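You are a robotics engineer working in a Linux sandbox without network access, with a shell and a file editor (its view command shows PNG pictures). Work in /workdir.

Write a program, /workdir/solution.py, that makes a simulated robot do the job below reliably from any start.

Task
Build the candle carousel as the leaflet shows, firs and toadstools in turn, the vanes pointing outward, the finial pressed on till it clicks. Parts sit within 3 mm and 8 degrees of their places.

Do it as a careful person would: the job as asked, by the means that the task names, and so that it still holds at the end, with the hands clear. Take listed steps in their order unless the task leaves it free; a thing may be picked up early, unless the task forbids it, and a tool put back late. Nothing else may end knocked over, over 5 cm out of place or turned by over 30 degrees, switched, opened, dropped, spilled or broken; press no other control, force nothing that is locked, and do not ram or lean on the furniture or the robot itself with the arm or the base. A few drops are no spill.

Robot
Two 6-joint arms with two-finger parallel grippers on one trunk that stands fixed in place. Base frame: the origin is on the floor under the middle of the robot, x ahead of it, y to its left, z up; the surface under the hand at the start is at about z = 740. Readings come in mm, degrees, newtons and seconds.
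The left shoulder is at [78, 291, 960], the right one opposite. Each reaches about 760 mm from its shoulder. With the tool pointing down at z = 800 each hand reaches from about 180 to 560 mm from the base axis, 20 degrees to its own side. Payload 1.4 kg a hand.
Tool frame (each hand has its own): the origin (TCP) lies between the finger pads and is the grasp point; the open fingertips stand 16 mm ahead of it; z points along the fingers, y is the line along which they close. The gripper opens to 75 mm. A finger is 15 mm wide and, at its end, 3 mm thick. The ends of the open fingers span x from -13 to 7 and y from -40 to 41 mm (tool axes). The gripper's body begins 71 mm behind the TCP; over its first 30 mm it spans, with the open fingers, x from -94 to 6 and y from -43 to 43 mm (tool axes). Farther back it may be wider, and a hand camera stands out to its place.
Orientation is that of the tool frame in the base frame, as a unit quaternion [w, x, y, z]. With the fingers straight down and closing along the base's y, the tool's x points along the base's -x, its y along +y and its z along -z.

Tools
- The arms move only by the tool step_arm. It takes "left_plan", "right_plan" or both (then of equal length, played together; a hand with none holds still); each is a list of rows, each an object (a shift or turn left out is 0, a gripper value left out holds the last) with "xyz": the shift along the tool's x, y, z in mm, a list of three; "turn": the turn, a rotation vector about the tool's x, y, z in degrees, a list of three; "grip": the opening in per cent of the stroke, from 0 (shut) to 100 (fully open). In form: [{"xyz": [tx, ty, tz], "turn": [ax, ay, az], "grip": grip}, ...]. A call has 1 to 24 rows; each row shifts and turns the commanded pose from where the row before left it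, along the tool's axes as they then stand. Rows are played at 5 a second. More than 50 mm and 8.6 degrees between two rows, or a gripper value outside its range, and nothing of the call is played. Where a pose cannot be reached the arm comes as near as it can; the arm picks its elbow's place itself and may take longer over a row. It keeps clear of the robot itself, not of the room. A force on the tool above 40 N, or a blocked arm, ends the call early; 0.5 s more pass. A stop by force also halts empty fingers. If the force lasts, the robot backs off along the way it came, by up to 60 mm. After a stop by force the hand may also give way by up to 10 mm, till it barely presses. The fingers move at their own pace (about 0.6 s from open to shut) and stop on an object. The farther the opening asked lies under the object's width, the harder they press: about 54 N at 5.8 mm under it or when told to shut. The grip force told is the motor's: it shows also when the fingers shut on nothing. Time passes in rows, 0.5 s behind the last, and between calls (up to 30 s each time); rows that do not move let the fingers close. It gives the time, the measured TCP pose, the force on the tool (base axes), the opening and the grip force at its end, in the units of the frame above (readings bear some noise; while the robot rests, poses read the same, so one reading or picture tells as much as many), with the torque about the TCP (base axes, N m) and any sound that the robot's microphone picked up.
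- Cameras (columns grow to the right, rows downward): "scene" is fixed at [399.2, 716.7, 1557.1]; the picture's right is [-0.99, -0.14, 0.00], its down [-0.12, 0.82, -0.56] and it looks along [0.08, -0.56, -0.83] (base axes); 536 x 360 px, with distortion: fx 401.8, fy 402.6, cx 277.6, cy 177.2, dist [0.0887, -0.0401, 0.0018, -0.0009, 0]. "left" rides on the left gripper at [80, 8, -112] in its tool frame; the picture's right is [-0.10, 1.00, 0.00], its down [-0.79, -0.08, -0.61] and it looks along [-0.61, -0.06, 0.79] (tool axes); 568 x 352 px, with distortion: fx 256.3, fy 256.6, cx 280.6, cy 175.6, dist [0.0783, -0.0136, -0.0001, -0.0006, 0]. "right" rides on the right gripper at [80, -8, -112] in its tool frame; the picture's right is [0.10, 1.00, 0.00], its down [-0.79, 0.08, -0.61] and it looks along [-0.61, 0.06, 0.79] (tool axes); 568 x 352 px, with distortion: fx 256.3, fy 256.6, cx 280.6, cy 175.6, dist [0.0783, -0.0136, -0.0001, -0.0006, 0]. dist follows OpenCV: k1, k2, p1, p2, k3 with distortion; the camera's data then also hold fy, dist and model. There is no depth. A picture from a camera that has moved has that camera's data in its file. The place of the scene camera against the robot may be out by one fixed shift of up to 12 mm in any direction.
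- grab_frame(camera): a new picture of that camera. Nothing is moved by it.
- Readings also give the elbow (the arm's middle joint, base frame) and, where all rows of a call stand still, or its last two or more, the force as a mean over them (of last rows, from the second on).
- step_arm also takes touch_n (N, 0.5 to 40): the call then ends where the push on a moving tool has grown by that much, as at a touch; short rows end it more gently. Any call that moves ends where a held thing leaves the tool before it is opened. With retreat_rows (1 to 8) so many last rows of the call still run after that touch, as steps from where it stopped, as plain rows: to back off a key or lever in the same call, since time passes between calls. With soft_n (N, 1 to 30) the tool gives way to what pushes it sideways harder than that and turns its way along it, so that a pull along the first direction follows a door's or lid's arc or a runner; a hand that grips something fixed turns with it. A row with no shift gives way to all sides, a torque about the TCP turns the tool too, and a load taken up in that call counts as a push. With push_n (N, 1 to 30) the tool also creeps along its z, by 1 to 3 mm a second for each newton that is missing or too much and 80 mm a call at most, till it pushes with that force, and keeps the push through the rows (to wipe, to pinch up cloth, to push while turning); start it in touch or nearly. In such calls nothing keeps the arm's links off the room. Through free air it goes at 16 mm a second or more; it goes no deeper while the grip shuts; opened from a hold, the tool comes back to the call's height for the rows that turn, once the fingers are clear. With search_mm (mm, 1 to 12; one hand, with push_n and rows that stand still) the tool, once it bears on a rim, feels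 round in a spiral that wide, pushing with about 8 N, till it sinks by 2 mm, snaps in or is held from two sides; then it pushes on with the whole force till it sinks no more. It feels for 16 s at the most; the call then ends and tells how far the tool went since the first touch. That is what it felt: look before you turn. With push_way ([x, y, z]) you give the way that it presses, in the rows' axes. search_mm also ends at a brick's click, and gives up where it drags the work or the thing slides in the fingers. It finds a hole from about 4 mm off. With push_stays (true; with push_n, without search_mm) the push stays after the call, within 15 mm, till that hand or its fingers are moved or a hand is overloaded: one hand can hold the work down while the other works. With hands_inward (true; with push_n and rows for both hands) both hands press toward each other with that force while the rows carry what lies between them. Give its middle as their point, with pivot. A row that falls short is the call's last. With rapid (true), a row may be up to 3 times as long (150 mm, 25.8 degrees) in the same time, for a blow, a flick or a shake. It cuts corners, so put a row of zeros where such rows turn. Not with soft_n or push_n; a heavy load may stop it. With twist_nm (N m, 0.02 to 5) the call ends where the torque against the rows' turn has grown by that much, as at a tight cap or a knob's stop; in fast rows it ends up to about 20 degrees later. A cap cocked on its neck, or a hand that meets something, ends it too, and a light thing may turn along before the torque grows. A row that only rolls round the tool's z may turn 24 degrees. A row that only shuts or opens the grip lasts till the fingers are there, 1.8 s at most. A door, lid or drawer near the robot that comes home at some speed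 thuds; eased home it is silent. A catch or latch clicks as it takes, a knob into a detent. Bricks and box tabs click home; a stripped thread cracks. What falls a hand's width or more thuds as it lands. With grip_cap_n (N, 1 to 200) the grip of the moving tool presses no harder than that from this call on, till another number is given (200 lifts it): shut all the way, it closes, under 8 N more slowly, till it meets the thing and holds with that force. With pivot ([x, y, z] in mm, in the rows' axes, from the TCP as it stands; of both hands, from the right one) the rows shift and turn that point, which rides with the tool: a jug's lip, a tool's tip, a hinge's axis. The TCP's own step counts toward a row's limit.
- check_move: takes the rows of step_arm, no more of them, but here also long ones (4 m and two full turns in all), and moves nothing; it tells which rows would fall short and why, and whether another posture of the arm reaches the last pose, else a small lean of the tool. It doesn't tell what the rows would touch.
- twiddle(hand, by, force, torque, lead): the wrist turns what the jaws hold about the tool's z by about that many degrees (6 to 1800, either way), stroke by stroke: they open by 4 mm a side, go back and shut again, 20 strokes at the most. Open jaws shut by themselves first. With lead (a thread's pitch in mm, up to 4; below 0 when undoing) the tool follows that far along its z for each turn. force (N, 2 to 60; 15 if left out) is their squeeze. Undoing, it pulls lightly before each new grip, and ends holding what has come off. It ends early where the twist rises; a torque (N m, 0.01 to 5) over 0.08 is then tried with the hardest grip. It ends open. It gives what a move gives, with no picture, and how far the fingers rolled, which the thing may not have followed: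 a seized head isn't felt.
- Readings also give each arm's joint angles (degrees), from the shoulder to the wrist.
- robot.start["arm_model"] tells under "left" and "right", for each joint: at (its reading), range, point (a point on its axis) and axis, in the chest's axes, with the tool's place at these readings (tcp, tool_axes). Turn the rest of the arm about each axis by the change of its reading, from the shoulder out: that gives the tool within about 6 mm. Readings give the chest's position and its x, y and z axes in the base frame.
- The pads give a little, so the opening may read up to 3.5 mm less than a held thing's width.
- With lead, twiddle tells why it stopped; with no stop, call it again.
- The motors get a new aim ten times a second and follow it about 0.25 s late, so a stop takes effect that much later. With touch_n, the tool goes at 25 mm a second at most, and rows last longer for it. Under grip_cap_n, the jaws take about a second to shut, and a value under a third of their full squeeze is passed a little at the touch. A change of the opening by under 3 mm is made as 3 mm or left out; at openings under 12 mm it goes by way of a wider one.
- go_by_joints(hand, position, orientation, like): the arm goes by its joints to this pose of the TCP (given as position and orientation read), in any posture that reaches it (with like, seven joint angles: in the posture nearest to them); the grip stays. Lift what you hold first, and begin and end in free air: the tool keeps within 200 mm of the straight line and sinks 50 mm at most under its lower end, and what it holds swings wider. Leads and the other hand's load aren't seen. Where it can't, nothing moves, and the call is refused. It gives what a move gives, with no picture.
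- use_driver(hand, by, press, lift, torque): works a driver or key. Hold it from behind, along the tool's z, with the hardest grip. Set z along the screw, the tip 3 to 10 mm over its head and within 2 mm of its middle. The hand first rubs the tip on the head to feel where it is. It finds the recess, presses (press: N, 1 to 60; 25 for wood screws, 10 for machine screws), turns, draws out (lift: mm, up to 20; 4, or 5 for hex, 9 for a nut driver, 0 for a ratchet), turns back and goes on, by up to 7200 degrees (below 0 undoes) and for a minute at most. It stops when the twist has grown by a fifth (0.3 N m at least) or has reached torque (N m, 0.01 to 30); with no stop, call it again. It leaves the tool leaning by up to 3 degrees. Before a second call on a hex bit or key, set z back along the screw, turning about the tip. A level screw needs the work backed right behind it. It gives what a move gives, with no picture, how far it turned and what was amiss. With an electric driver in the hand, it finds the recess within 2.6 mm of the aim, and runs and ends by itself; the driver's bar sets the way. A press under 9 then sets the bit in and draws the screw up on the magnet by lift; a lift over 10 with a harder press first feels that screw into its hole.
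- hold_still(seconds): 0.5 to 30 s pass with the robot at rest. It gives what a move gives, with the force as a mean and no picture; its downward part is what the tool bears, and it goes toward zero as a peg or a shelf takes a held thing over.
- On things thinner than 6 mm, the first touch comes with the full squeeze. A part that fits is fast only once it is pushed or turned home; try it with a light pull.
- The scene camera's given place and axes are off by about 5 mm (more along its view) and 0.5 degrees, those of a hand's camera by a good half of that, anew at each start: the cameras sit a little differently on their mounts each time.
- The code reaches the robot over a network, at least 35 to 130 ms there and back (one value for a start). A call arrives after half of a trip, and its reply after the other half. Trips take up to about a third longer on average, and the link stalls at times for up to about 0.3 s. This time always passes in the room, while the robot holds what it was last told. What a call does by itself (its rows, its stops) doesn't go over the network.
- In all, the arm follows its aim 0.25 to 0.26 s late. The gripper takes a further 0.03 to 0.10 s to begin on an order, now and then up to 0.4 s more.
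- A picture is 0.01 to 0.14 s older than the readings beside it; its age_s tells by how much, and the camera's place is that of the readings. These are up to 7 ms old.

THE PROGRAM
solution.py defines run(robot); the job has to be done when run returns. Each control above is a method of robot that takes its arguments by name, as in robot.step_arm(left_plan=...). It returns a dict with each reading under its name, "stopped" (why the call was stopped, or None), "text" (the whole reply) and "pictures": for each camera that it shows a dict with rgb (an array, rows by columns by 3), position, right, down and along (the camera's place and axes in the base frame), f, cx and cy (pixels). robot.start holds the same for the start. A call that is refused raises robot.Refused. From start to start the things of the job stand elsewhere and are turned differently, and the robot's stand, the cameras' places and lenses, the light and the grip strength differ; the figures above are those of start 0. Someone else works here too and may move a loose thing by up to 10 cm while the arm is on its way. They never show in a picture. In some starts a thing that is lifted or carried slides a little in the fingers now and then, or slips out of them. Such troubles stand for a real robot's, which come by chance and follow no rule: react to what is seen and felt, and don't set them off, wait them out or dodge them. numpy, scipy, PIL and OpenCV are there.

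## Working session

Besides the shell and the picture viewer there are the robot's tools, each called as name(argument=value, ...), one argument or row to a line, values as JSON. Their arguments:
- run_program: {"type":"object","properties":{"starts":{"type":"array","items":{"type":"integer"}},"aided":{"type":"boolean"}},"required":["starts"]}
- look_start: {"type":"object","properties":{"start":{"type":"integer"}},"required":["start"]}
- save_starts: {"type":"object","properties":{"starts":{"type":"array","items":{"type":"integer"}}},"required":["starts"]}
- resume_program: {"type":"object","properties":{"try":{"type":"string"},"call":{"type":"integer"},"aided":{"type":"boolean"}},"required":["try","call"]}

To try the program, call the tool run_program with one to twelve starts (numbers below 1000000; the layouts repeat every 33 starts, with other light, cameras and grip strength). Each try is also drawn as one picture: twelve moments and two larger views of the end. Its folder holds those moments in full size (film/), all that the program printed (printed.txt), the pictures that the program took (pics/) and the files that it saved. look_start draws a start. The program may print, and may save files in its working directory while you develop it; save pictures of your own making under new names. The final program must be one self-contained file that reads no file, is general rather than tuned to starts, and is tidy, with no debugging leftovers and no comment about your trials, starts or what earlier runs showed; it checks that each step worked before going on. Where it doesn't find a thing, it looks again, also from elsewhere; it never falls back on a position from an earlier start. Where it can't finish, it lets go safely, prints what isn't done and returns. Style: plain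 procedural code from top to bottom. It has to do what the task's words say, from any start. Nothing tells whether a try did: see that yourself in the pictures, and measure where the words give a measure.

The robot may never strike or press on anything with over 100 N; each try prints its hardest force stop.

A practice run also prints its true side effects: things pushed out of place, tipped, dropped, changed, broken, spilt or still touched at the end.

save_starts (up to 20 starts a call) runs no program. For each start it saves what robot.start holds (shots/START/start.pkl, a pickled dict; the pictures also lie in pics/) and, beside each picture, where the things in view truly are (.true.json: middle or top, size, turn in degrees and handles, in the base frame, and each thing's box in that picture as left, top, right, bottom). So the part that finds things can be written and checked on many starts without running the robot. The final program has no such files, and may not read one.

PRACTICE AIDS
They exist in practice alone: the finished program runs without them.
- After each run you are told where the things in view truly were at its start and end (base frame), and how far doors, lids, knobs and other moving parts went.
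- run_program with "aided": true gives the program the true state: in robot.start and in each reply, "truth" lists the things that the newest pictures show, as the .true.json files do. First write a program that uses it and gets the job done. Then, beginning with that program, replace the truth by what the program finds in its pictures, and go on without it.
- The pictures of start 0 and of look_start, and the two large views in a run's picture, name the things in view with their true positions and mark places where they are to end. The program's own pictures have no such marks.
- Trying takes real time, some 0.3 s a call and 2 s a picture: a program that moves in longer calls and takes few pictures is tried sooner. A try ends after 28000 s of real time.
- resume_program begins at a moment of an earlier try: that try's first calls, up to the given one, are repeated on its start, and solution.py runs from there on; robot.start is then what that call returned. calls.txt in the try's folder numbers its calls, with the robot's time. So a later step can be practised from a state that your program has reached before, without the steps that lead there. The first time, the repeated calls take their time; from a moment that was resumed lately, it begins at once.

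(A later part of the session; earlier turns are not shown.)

View /workdir/v/a.png

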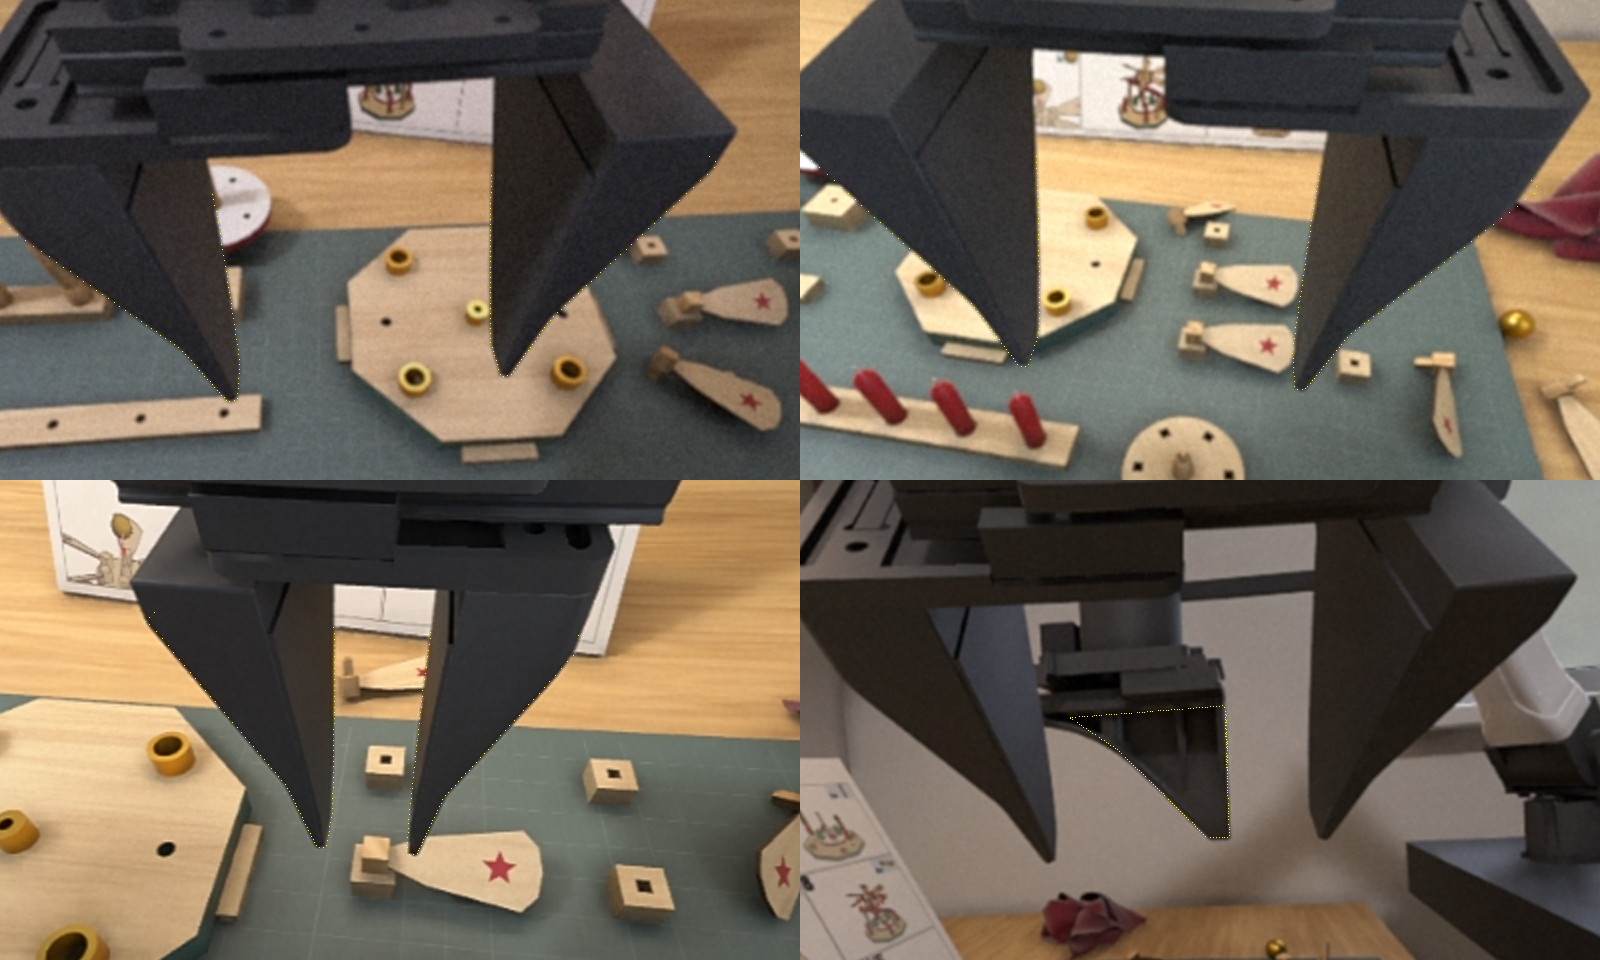

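```bash
cd /workdir; ls -la; wc -l *.py; ls runs
```

```text
total 192
drwxr-xr-x  8 agent agent  4096 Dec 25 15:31 .
drwxr-xr-x 22 root  root   4096 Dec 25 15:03 ..
drwxr-xr-x  2 agent agent  4096 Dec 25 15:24 __pycache__
-rw-r--r--  1 agent agent  1910 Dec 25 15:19 ba.py
-rw-r--r--  1 agent agent 15776 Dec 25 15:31 ba27.pkl
-rw-r--r--  1 agent agent   937 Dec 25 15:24 cal27.pkl
-rw-r--r--  1 agent agent  1004 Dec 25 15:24 cal27.py
-rw-r--r--  1 agent agent  8796 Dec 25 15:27 cams10.pkl
-rw-r--r--  1 agent agent  7802 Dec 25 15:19 cams27.pkl
-rw-r--r--  1 agent agent  7802 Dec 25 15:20 cams27b.pkl
-rw-r--r--  1 agent agent   406 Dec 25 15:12 crop.py
-rw-r--r--  1 agent agent  1719 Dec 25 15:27 ds.py
-rw-r--r--  1 agent agent  1702 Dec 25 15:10 ex.py
-rw-r--r--  1 agent agent  3618 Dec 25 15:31 geo.json
-rw-r--r--  1 agent agent  1007 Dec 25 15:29 geo0.json
-rw-r--r--  1 agent agent  1784 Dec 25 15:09 kin.py
-rw-r--r--  1 agent agent   638 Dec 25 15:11 lg.py
-rw-r--r--  1 agent agent  6289 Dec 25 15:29 mk.py
-rw-r--r--  1 agent agent   578 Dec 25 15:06 mont.py
drwxr-xr-x  2 agent agent  4096 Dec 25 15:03 pics
drwxr-xr-x 10 agent agent  4096 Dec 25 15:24 runs
drwxr-xr-x 35 agent agent  4096 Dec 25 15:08 shots
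-rw-r--r--  1 agent agent  2601 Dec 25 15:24 solution.py
drwxr-xr-x  3 agent agent  4096 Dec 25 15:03 start0
-rw-r--r--  1 agent agent   855 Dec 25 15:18 t1.py
-rw-r--r--  1 agent agent   840 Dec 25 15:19 t2.py
-rw-r--r--  1 agent agent  1738 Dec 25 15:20 t3.py
-rw-r--r--  1 agent agent  1091 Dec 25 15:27 t4.py
-rw-r--r--  1 agent agent   935 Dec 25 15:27 t5.py
-rw-r--r--  1 agent agent   629 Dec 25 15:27 t6.py
-rw-r--r--  1 agent agent  2032 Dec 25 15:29 t7.py
-rw-r--r--  1 agent agent  2105 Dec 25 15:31 t8.py
-rw-r--r--  1 agent agent   704 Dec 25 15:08 tr.py
-rw-r--r--  1 agent agent   674 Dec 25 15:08 tr2.py
drwxr-xr-x  2 agent agent  4096 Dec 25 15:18 v
-rw-r--r--  1 agent agent 12426 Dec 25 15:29 vis.py
   34 ba.py
   18 cal27.py
    9 crop.py
   27 ds.py
   34 ex.py
   38 kin.py
   14 lg.py
   88 mk.py
   12 mont.py
   42 solution.py
   13 t1.py
   13 t2.py
   30 t3.py
   13 t4.py
    9 t5.py
    9 t6.py
   26 t7.py
   29 t8.py
   12 tr.py
   15 tr2.py
  205 vis.py
  690 total
002_start1
004_start0
005_start2
006_start2
007_start27
008_start27
009_start27
010_start27
```

```bash
cd /workdir; cat kin.py ex.py vis.py
```

```text
import numpy as np
from scipy.spatial.transform import Rotation as Rot
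DOWN=np.diag([-1.,1,-1])
def rotv(v): return Rot.from_rotvec(v,degrees=True).as_matrix()
def ori(yaw=0,pitch=0,roll=0):
    return Rot.from_euler('ZYX',[yaw,-pitch,roll],degrees=True).as_matrix()@DOWN
def pose(r,h):
    q=r[h+'_orientation']; return np.array(r[h+'_position'],float),Rot.from_quat([q[1],q[2],q[3],q[0]]).as_matrix()
JI=[0,1,3,4,5,6]
def axrot(a,t):
    K=np.array([[0,-a[2],a[1]],[a[2],0,-a[0]],[-a[1],a[0],0]])
    return np.eye(3)+np.sin(t)*K+(1-np.cos(t))*K@K
class Arm:
    def __init__(s,start,h):
        m=start['arm_model'][h]
        c=np.array(start['chest position'])
        s.q0=np.array(m['at'])[JI]; s.rng=np.array(m['range'])[JI]
        s.pt=np.array(m['point'])[JI]+c; s.ax=np.array(m['axis'])[JI]; s.ax/=np.linalg.norm(s.ax,axis=1)[:,None]
        s.tcp=np.array(m['tcp'])+c; s.R=Rot.from_matrix(np.array(m['tool_axes']).T).as_matrix()
    def fk(s,q,full=False):
        R=np.eye(3);t=np.zeros(3);P=[];A=[]
        for i in range(6):
            P.append(R@s.pt[i]+t);A.append(R@s.ax[i])
            Q=axrot(s.ax[i],np.radians(q[i]-s.q0[i]))
            t=t+R@(s.pt[i]-Q@s.pt[i]);R=R@Q
        if full: return R@s.tcp+t,R@s.R,np.array(P),np.array(A)
        return R@s.tcp+t,R@s.R
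    def ik(s,p,R,q=None,n=60):
        q=np.array(s.q0 if q is None else q,float)
        for i in range(n):
            pp,RR,P,A=s.fk(q,True)
            e=np.r_[p-pp,200*Rot.from_matrix(R@RR.T).as_rotvec()]
            if np.linalg.norm(e)<0.05: break
            J=np.r_[np.cross(A,pp-P).T,200*A.T]
            d=np.degrees(np.linalg.solve(J.T@J+25*np.eye(6),J.T@e))
            d*=min(1,20/np.abs(d).max())
            q=np.clip(q+d,s.rng[:,0],s.rng[:,1])
        return q,np.linalg.norm(e)
import numpy as np, os, sys, pickle, time
from kin import *
def rows(p0,R0,p1,R1,step=40,ang=8):
    rv=Rot.from_matrix(R0.T@R1).as_rotvec(degrees=True)
    n=int(max(1,np.ceil(np.linalg.norm(p1-p0)/step),np.ceil(np.linalg.norm(rv)/ang)))
    out=[];R=R0
    for i in range(n):
        out.append({'xyz':list(R.T@(p1-p0)/n),'turn':list(rv/n)})
        R=R@Rot.from_rotvec(rv/n,degrees=True).as_matrix()
    return out
class Ex:
    def __init__(s,robot):
        s.robot=robot; s.r=robot.start; s.cmd={h:pose(s.r,h) for h in('left','right')}; s.log=[]
        st=s.r if 'arm_model' in s.r else pickle.load(open('/workdir/shots/0/start.pkl','rb'))
        s.arm={h:Arm(st,h) for h in s.cmd}
    def go(s,h,p,R,pic=True,step=40,**kw):
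        p=np.array(p,float)
        q,e=s.arm[h].ik(p,R,np.array(s.r[h+'_joint angles'])[JI])
        if e>0.5: print('unreachable',h,p,e); return
        rw=rows(*s.cmd[h],p,R,step)
        for i in range(0,len(rw),24):
            r=s.r=s.robot.step_arm(**{h+'_plan':rw[i:i+24]},**kw)
        s.cmd[h]=(p,R)
        pm,Rm=pose(r,h)
        odd=[l for l in r['text'].split('\n') if not l.startswith(('time_s','left_','right_','chest','left joints','right joints'))]
        print(h,p,'err',np.round(pm-p,1),np.round(Rot.from_matrix(Rm@R.T).as_rotvec(degrees=True),1),r[h+'_force'],r['stopped'],r['time_s'],odd)
        if pic: return s.pic(h)
    def grip(s,h,g,**kw):
        s.r=s.robot.step_arm(**{h+'_plan':[{'grip':g}]},**kw)
        print('grip',g,s.r[h+'_finger_gap'],s.r[h+'_grip_force'],s.r['stopped'])
    def pic(s,h):
        g=s.robot.grab_frame(camera=h)
        s.log.append((h,s.r,g)); return g
    def save(s): pickle.dump(s.log,open('log.pkl','wb'))
import numpy as np, cv2
from types import SimpleNamespace as Bag
from scipy.spatial.transform import Rotation
from scipy.spatial import ConvexHull

def unit(v):
    v=np.asarray(v,float); return v/np.maximum(np.linalg.norm(v,axis=-1,keepdims=True),1e-12)
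def rot(v): return Rotation.from_rotvec(v,degrees=True).as_matrix()
def rotvec(R): return Rotation.from_matrix(R[:3,:3]).as_rotvec(degrees=True)
def frame(p=(0,0,0),R=None):
    T=np.eye(4); T[:3,3]=p
    if R is not None: T[:3,:3]=R
    return T
def inv(T): return frame(-T[:3,:3].T@T[:3,3],T[:3,:3].T)
def apply(T,p): return np.asarray(p,float)@T[:3,:3].T+T[:3,3]

WOOD,MAT,RED,GREEN,WHITE,GOLD,DARK,TEAL,ANY=range(9)
COUNTS={'list':None,'i':0}
def count(x):
    n=max(1,int(round(x)))
    if COUNTS['list'] is None: return n
    if COUNTS['i']>=len(COUNTS['list']): COUNTS['list'].append(n)
    COUNTS['i']+=1
    return COUNTS['list'][COUNTS['i']-1]
def edge(a,b,n1,n2,m1,m2,crease,step):
    """Rows: point, tangent, normals of the left and right faces, their materials, crease flag, length."""
    a,b=np.asarray(a,float),np.asarray(b,float); L=np.linalg.norm(b-a); n=count(L/step)
    rest=np.r_[unit(b-a),n1,n2,m1,m2,crease,L/n]
    return np.c_[a+np.outer((np.arange(n)+.5)/n,b-a),np.tile(rest,(n,1))]
def ring(r,n,z=0,phase=0):
    a=np.radians(phase)+np.arange(n)*2*np.pi/n
    return np.c_[r*np.cos(a),r*np.sin(a),np.full(n,float(z))]
def piece(edges=(),solids=()):
    return Bag(edges=np.concatenate(list(edges)+[np.zeros((0,16))]),solids=list(solids))
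def lathe(profile,mats,step=1.5):
    """A turned body; the profile runs upward as (radius, height), mats gives each band's material."""
    pr=np.array([(0,profile[0][1])]+list(profile)+[(0,profile[-1][1])],float)
    mats=[mats]*(len(pr)-1) if np.isscalar(mats) else mats
    d=unit(np.diff(pr,axis=0)); nr=np.c_[d[:,1],-d[:,0]]
    E=[];S=[]
    def normals(k,n,phase): return ring(nr[k,0],n,nr[k,1],phase)
    for k in range(len(pr)-1):
        (r0,z0),(r1,z1)=pr[k],pr[k+1]
        if k>0 and r0>0:
            n=count(max(16,2*np.pi*r0/step))
            sharp=nr[k]@nr[k-1]<0.75 or mats[k]!=mats[k-1]
            E.append(np.c_[ring(r0,n,z0),ring(1,n,0,90),normals(k,n,0),normals(k-1,n,0),np.tile([mats[k],mats[k-1],sharp,2*np.pi*r0/n],(n,1))])
        if abs(z1-z0)>1e-6:
            n=40; L=np.hypot(r1-r0,z1-z0); m=count(L/step)
            for f in (np.arange(m)+.5)/m:
                E.append(np.c_[ring(r0+f*(r1-r0),n,z0+f*(z1-z0)),ring(d[k,0],n,d[k,1]),normals(k,n,-180/n),normals(k,n,180/n),np.tile([mats[k],mats[k],0,L/m],(n,1))])
            if z1>z0: S.append(np.r_[ring(r0,12,z0),ring(r1,12,z1)])
    return piece(E,S)
def prism(outline,z0,z1,top=WOOD,side=None,step=2.):
    """An upright prism over a convex outline that runs anticlockwise."""
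    side=top if side is None else side
    o=np.asarray(outline,float)[:,:2]; n=len(o); up=np.array([0,0,1.])
    lo,hi=np.c_[o,np.full(n,z0)],np.c_[o,np.full(n,z1)]
    out=np.cross(unit(np.roll(lo,-1,0)-lo),up); E=[]
    for k in range(n):
        j=(k+1)%n
        E+=[edge(hi[k],hi[j],up,out[k],top,side,1,step),edge(lo[k],lo[j],out[k],-up,side,top,1,step),
            edge(lo[k],hi[k],out[k-1],out[k],side,side,out[k-1]@out[k]<0.6,step)]
    return piece(E,[np.r_[lo,hi]])
def rect(a,b): return np.array([(-a,-b),(a,-b),(a,b),(-a,b)])/2
def mark(outline,z,inside,outside,up=1,step=1.2):
    """A flat hole or print; the outline runs anticlockwise, up tells which way the face looks."""
    o=np.c_[np.asarray(outline,float)[::up,:2],np.full(len(outline),z)]; n=np.array([0,0,up])
    return piece([edge(o[k-1],o[k],n,n,inside,outside,1,step) for k in range(len(o))])
def hole(d,z,outside=WOOD,up=1): return mark(ring(d/2/np.cos(np.pi/16),16),z,DARK,outside,up)
def placed(p,at,R=None):
    T=frame(np.r_[at,0][:3],R); e=p.edges.copy(); e[:,:3]=apply(T,e[:,:3])
    for k in (3,6,9): e[:,k:k+3]=e[:,k:k+3]@T[:3,:3].T
    return Bag(edges=e,solids=[apply(T,s) for s in p.solids])
def shape(*pieces):
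    e=np.concatenate([p.edges for p in pieces]); S=[s for p in pieces for s in p.solids]
    planes=[np.unique(ConvexHull(s,qhull_options='QJ' if np.ptp(s,axis=0).min()<1e-3 else None).equations.round(5),axis=0) for s in S]
    most=max([len(p) for p in planes]+[1])
    planes=np.array([p[np.arange(most)%len(p)] for p in planes]).reshape(len(S),most,4)
    mid=np.array([(s.min(0)+s.max(0))/2 for s in S]).reshape(-1,3)
    rad=np.array([np.linalg.norm(s-c,axis=1).max() for s,c in zip(S,mid)])
    return Bag(edges=e,solids=S,planes=planes,mid=mid,rad=rad)

def node(T,parent=None,shape=None,name=''):
    return Bag(T=np.array(T,float),parent=parent,shape=shape,name=name)
def world(n): return n.T if n.parent is None else world(n.parent)@n.T
def lineage(n): return [] if n is None else [n]+lineage(n.parent)
def cam_pose(p): return frame(p['position'],Rotation.from_matrix(np.array([p['right'],p['down'],p['along']]).T).as_matrix())
def make_view(p,cam):
    img=p['rgb'].astype(np.float32)
    return Bag(cam=cam,f=np.array([p['f'],p.get('fy',p['f'])]),c=np.array([p['cx'],p['cy']]),dist=np.array(p.get('dist',np.zeros(5))),
               rgb=p['rgb'],img=cv2.GaussianBlur(img,(0,0),0.6),size=np.array(img.shape[1::-1]),like=None,blockers=[])
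def project(v,X):
    z=np.maximum(X[...,2:],1.); xy=np.clip(X[...,:2]/z,-1.6,1.6); x,y=xy[...,0],xy[...,1]; k1,k2,p1,p2=v.dist[:4]
    r=np.minimum(x*x+y*y,2.6); g=1+k1*r+k2*r*r
    return np.stack([x*g+2*p1*x*y+p2*(r+2*x*x),y*g+p1*(r+2*y*y)+2*p2*x*y],-1)*v.f+v.c
def rays(v,uv):
    K=np.array([[v.f[0],0,v.c[0]],[0,v.f[1],v.c[1]],[0,0,1]])
    xy=cv2.undistortPoints(np.asarray(uv,float).reshape(-1,1,2),K,v.dist)[:,0]
    return unit(np.c_[xy,np.ones(len(xy))])@world(v.cam)[:3,:3].T
def on_plane(v,uv,z):
    o=world(v.cam)[:3,3]; d=rays(v,uv); return o+d*((z-o[2])/d[:,2:])
def hidden(eye,pts,sh,T,grow=0.):
    """Which of the points the shape at pose T hides from the eye."""
    Ti=inv(T); o=apply(Ti,eye); d=apply(Ti,pts)-o; L=np.linalg.norm(d,axis=1); d=d/L[:,None]
    c=sh.mid-o; t=d@c.T
    i,k=np.nonzero(((c*c).sum(1)-t*t<(sh.rad+grow)**2)&(t-sh.rad-grow<L[:,None]))
    out=np.zeros(len(pts),bool)
    if len(i):
        P=sh.planes[k]; den=np.einsum('nfj,nj->nf',P[:,:,:3],d[i]); num=grow-(P[:,:,:3]@o+P[:,:,3])
        t=num/np.where(abs(den)<1e-9,1e-9,den)
        enter=np.where(den<0,t,0).max(1); leave=np.where(den<0,1e9,t).min(1)
        out[i[(enter<leave)&(enter<L[i]-0.2-4*max(grow,0))]]=True
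    return out
def contour(v,body,scene,spacing=2.):
    """The visible edge samples of a body in a view, about so many pixels apart."""
    C=world(v.cam); T=world(body); e=body.shape.edges; M=inv(C)@T; eye=inv(M)[:3,3]
    to=unit(eye-e[:,:3]); a=(to*e[:,6:9]).sum(1); b=(to*e[:,9:12]).sum(1)
    keep=np.nonzero(((a>0)!=(b>0))|((e[:,14]>0)&(a>0.12)&(b>0.12)))[0]
    X=apply(M,e[keep,:3]); uv=project(v,X); t=project(v,X+0.2*e[keep,3:6]@M[:3,:3].T)-uv
    length=np.linalg.norm(t,axis=1)*5*e[keep,15]
    ok=(X[:,2]>15)&(uv>3).all(1)&(uv<v.size-4).all(1)
    total=np.cumsum(np.minimum(length*ok,spacing))/spacing
    ok&=np.diff(np.floor(np.r_[0,total+1e-6]))>0
    keep,uv,t=keep[ok],uv[ok],unit(t[ok]); W=apply(T,e[keep,:3]); ok=np.ones(len(keep),bool)
    for other in list(scene)+list(v.blockers):
        if ok.any():
            grow=-0.15 if other is body else getattr(other,'grow',0.3)
            ok[ok]=~hidden(C[:3,3],W[ok],other.shape,world(other),grow)
    keep=keep[ok]
    return Bag(idx=keep,P=e[keep,:3],uv=uv[ok],nrm=np.c_[-t[ok,1],t[ok,0]],
               left=np.where(a[keep]>0,e[keep,12],ANY).astype(int),right=np.where(b[keep]>0,e[keep,13],ANY).astype(int))
def sample(img,uv): return cv2.remap(img,uv.astype(np.float32),None,cv2.INTER_LINEAR,borderMode=cv2.BORDER_REPLICATE)
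def peaks(v,c,reach,most=4):
    """The likeliest edges along each sample's normal: offsets in pixels and their strengths."""
    s=np.arange(-reach-2,reach+2.01,0.5); n=len(c.uv)
    line=c.uv[:,None]+c.nrm[:,None]*s[None,:,None]; t=c.nrm[:,None,::-1]*[1,-1]
    col=(sample(v.img,line)+sample(v.img,line+t)+sample(v.img,line-t))/3
    g=col[:,2:]-col[:,:-2]; grey=g.mean(2,keepdims=True)
    g=np.sqrt(grey[...,0]**2+3*((g-grey)**2).sum(2))[:,3:-3]
    level=col[:,4:-4].mean(2)
    lo,mid,hi=g[:,:-2],g[:,1:-1],g[:,2:]
    rel=mid/(level[:,1:-1]*0.06+3)
    score=np.where((mid>=lo)&(mid>hi),rel**2/(1+rel**2),0)
    if v.like is not None:
        mid_line=line[:,5:-5]
        for mat,side in ((c.left,-1),(c.right,1)):
            at=np.clip(np.round(mid_line+side*1.8*c.nrm[:,None]).astype(int),0,v.size-1)
            score=score*v.like[mat[:,None],at[...,1],at[...,0]]
    off=s[5:-5]+0.25*(lo-hi)/np.minimum(lo-2*mid+hi,-1e-6)
    k=np.argsort(-score,axis=1)[:,:most]; rows=np.arange(n)[:,None]
    return off[rows,k],score[rows,k]
def free(n,shift,turn,axes=None,pivot=(0,0,0),mean=None):
    """Lets a node move in a fit, with a prior of so many mm and degrees along the given world axes."""
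    A=np.eye(3) if axes is None else axes
    info=np.zeros((6,6)); info[:3,:3]=A@np.diag(np.ones(3)/np.square(shift))@A.T; info[3:,3:]=A@np.diag(np.ones(3)/np.square(turn))@A.T
    return Bag(node=n,info=info,pivot=np.array(pivot,float),mean=(n.T if mean is None else mean).copy())
def nudge(n,pivot,d):
    W=world(n); c=apply(W,pivot); R=rot(d[3:]); W2=frame(c+d[:3]-R@c,R)@W
    n.T=W2 if n.parent is None else inv(world(n.parent))@W2
def fit(pairs,frees,scene,stages=(6,3,1.5,1),noise=1.5,spacing=2.):
    """Moves the free nodes until the edges of the (view, body) pairs lie on the pictures' edges."""
    slot={id(f.node):k for k,f in enumerate(frees)}; n=6*len(frees)
    for sigma in stages:
        work=[]
        for v,body in pairs:
            c=contour(v,body,scene,spacing*(1 if sigma<2.5 else 1.5))
            if len(c.uv)<3: continue
            c.off,c.score=peaks(v,c,int(np.ceil(2*sigma+1))); c.view,c.body=v,body
            up={id(x) for x in lineage(body)}; cam={id(x) for x in lineage(v.cam)}
            c.links=[(slot[i],1 if i in up else -1) for i in up^cam if i in slot]
            work.append(c)
        for width in (sigma,sigma,sigma*.8,sigma*.65,sigma*.65):
            H=np.zeros((n,n)); g=np.zeros(n); pivots=[apply(world(f.node),f.pivot) for f in frees]
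            for k,f in enumerate(frees):
                M=f.mean if f.node.parent is None else world(f.node.parent)@f.mean
                r=np.r_[apply(M,f.pivot)-pivots[k],rotvec(M[:3,:3]@world(f.node)[:3,:3].T)]
                H[6*k:6*k+6,6*k:6*k+6]+=f.info; g[6*k:6*k+6]+=f.info@r
            for c in work:
                C=world(c.view.cam); W=apply(world(c.body),c.P); X=apply(inv(C),W)
                r=c.off-((project(c.view,X)-c.uv)*c.nrm).sum(1)[:,None]
                w=c.score*np.exp(-.5*(r/width)**2); c.match=w.max(1)
                w=w/(w.sum(1,keepdims=True)+0.15); c.w=w.sum(1); c.r=(w*r).sum(1)/(c.w+1e-9)
                a=c.nrm*c.view.f/X[:,2:]; c.dir=np.c_[a,-(a*X[:,:2]).sum(1)/X[:,2]]@C[:3,:3].T
                J=np.zeros((len(W),n))
                for k,sign in c.links: J[:,6*k:6*k+6]=sign*np.c_[c.dir,np.cross(W-pivots[k],c.dir)*np.pi/180]
                c.J=J; Jw=J*(c.w/(noise*max(1,width*.7))**2)[:,None]; H+=Jw.T@J; g+=Jw.T@c.r
            d=np.linalg.solve(H,g) if n else g
            for k in sorted(range(len(frees)),key=lambda k:-len(lineage(frees[k].node))): nudge(frees[k].node,frees[k].pivot,d[6*k:6*k+6])
    return Bag(work=work,H=H,cov=np.linalg.inv(H) if n else H)
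def draw(v,bodies,scene=None,s=2,col=(0,255,255),img=None):
    im=cv2.resize(cv2.cvtColor(v.rgb,cv2.COLOR_RGB2BGR),None,fx=s,fy=s,interpolation=cv2.INTER_CUBIC) if img is None else img
    for b in bodies:
        c=contour(v,b,bodies if scene is None else scene,1.5)
        for p in np.round((c.uv+.5)*s-.5).astype(int): im[p[1],p[0]]=col
    return im
def loft(sections,mat,step=1.5):
    """A body through convex cross-sections (anticlockwise seen from the last one)."""
    S=np.array(sections,float); m,n=S.shape[:2]; nx=np.roll(S,-1,1)
    N=unit(np.cross(nx[1:]-S[:-1],S[1:]-nx[:-1])); ax=unit(np.cross(S[0,1]-S[0,0],S[0,2]-S[0,1])); E=[]
    for i in range(m):
        for k in range(n):
            E.append(edge(S[i,k],nx[i,k],N[i,k] if i<m-1 else ax,N[i-1,k] if i else -ax,mat,mat,0,step))
            if i<m-1: E.append(edge(S[i,k],S[i+1,k],N[i,k-1],N[i,k],mat,mat,0,step))
    return piece(E,[np.r_[S[i],S[i+1]] for i in range(m-1)])
```

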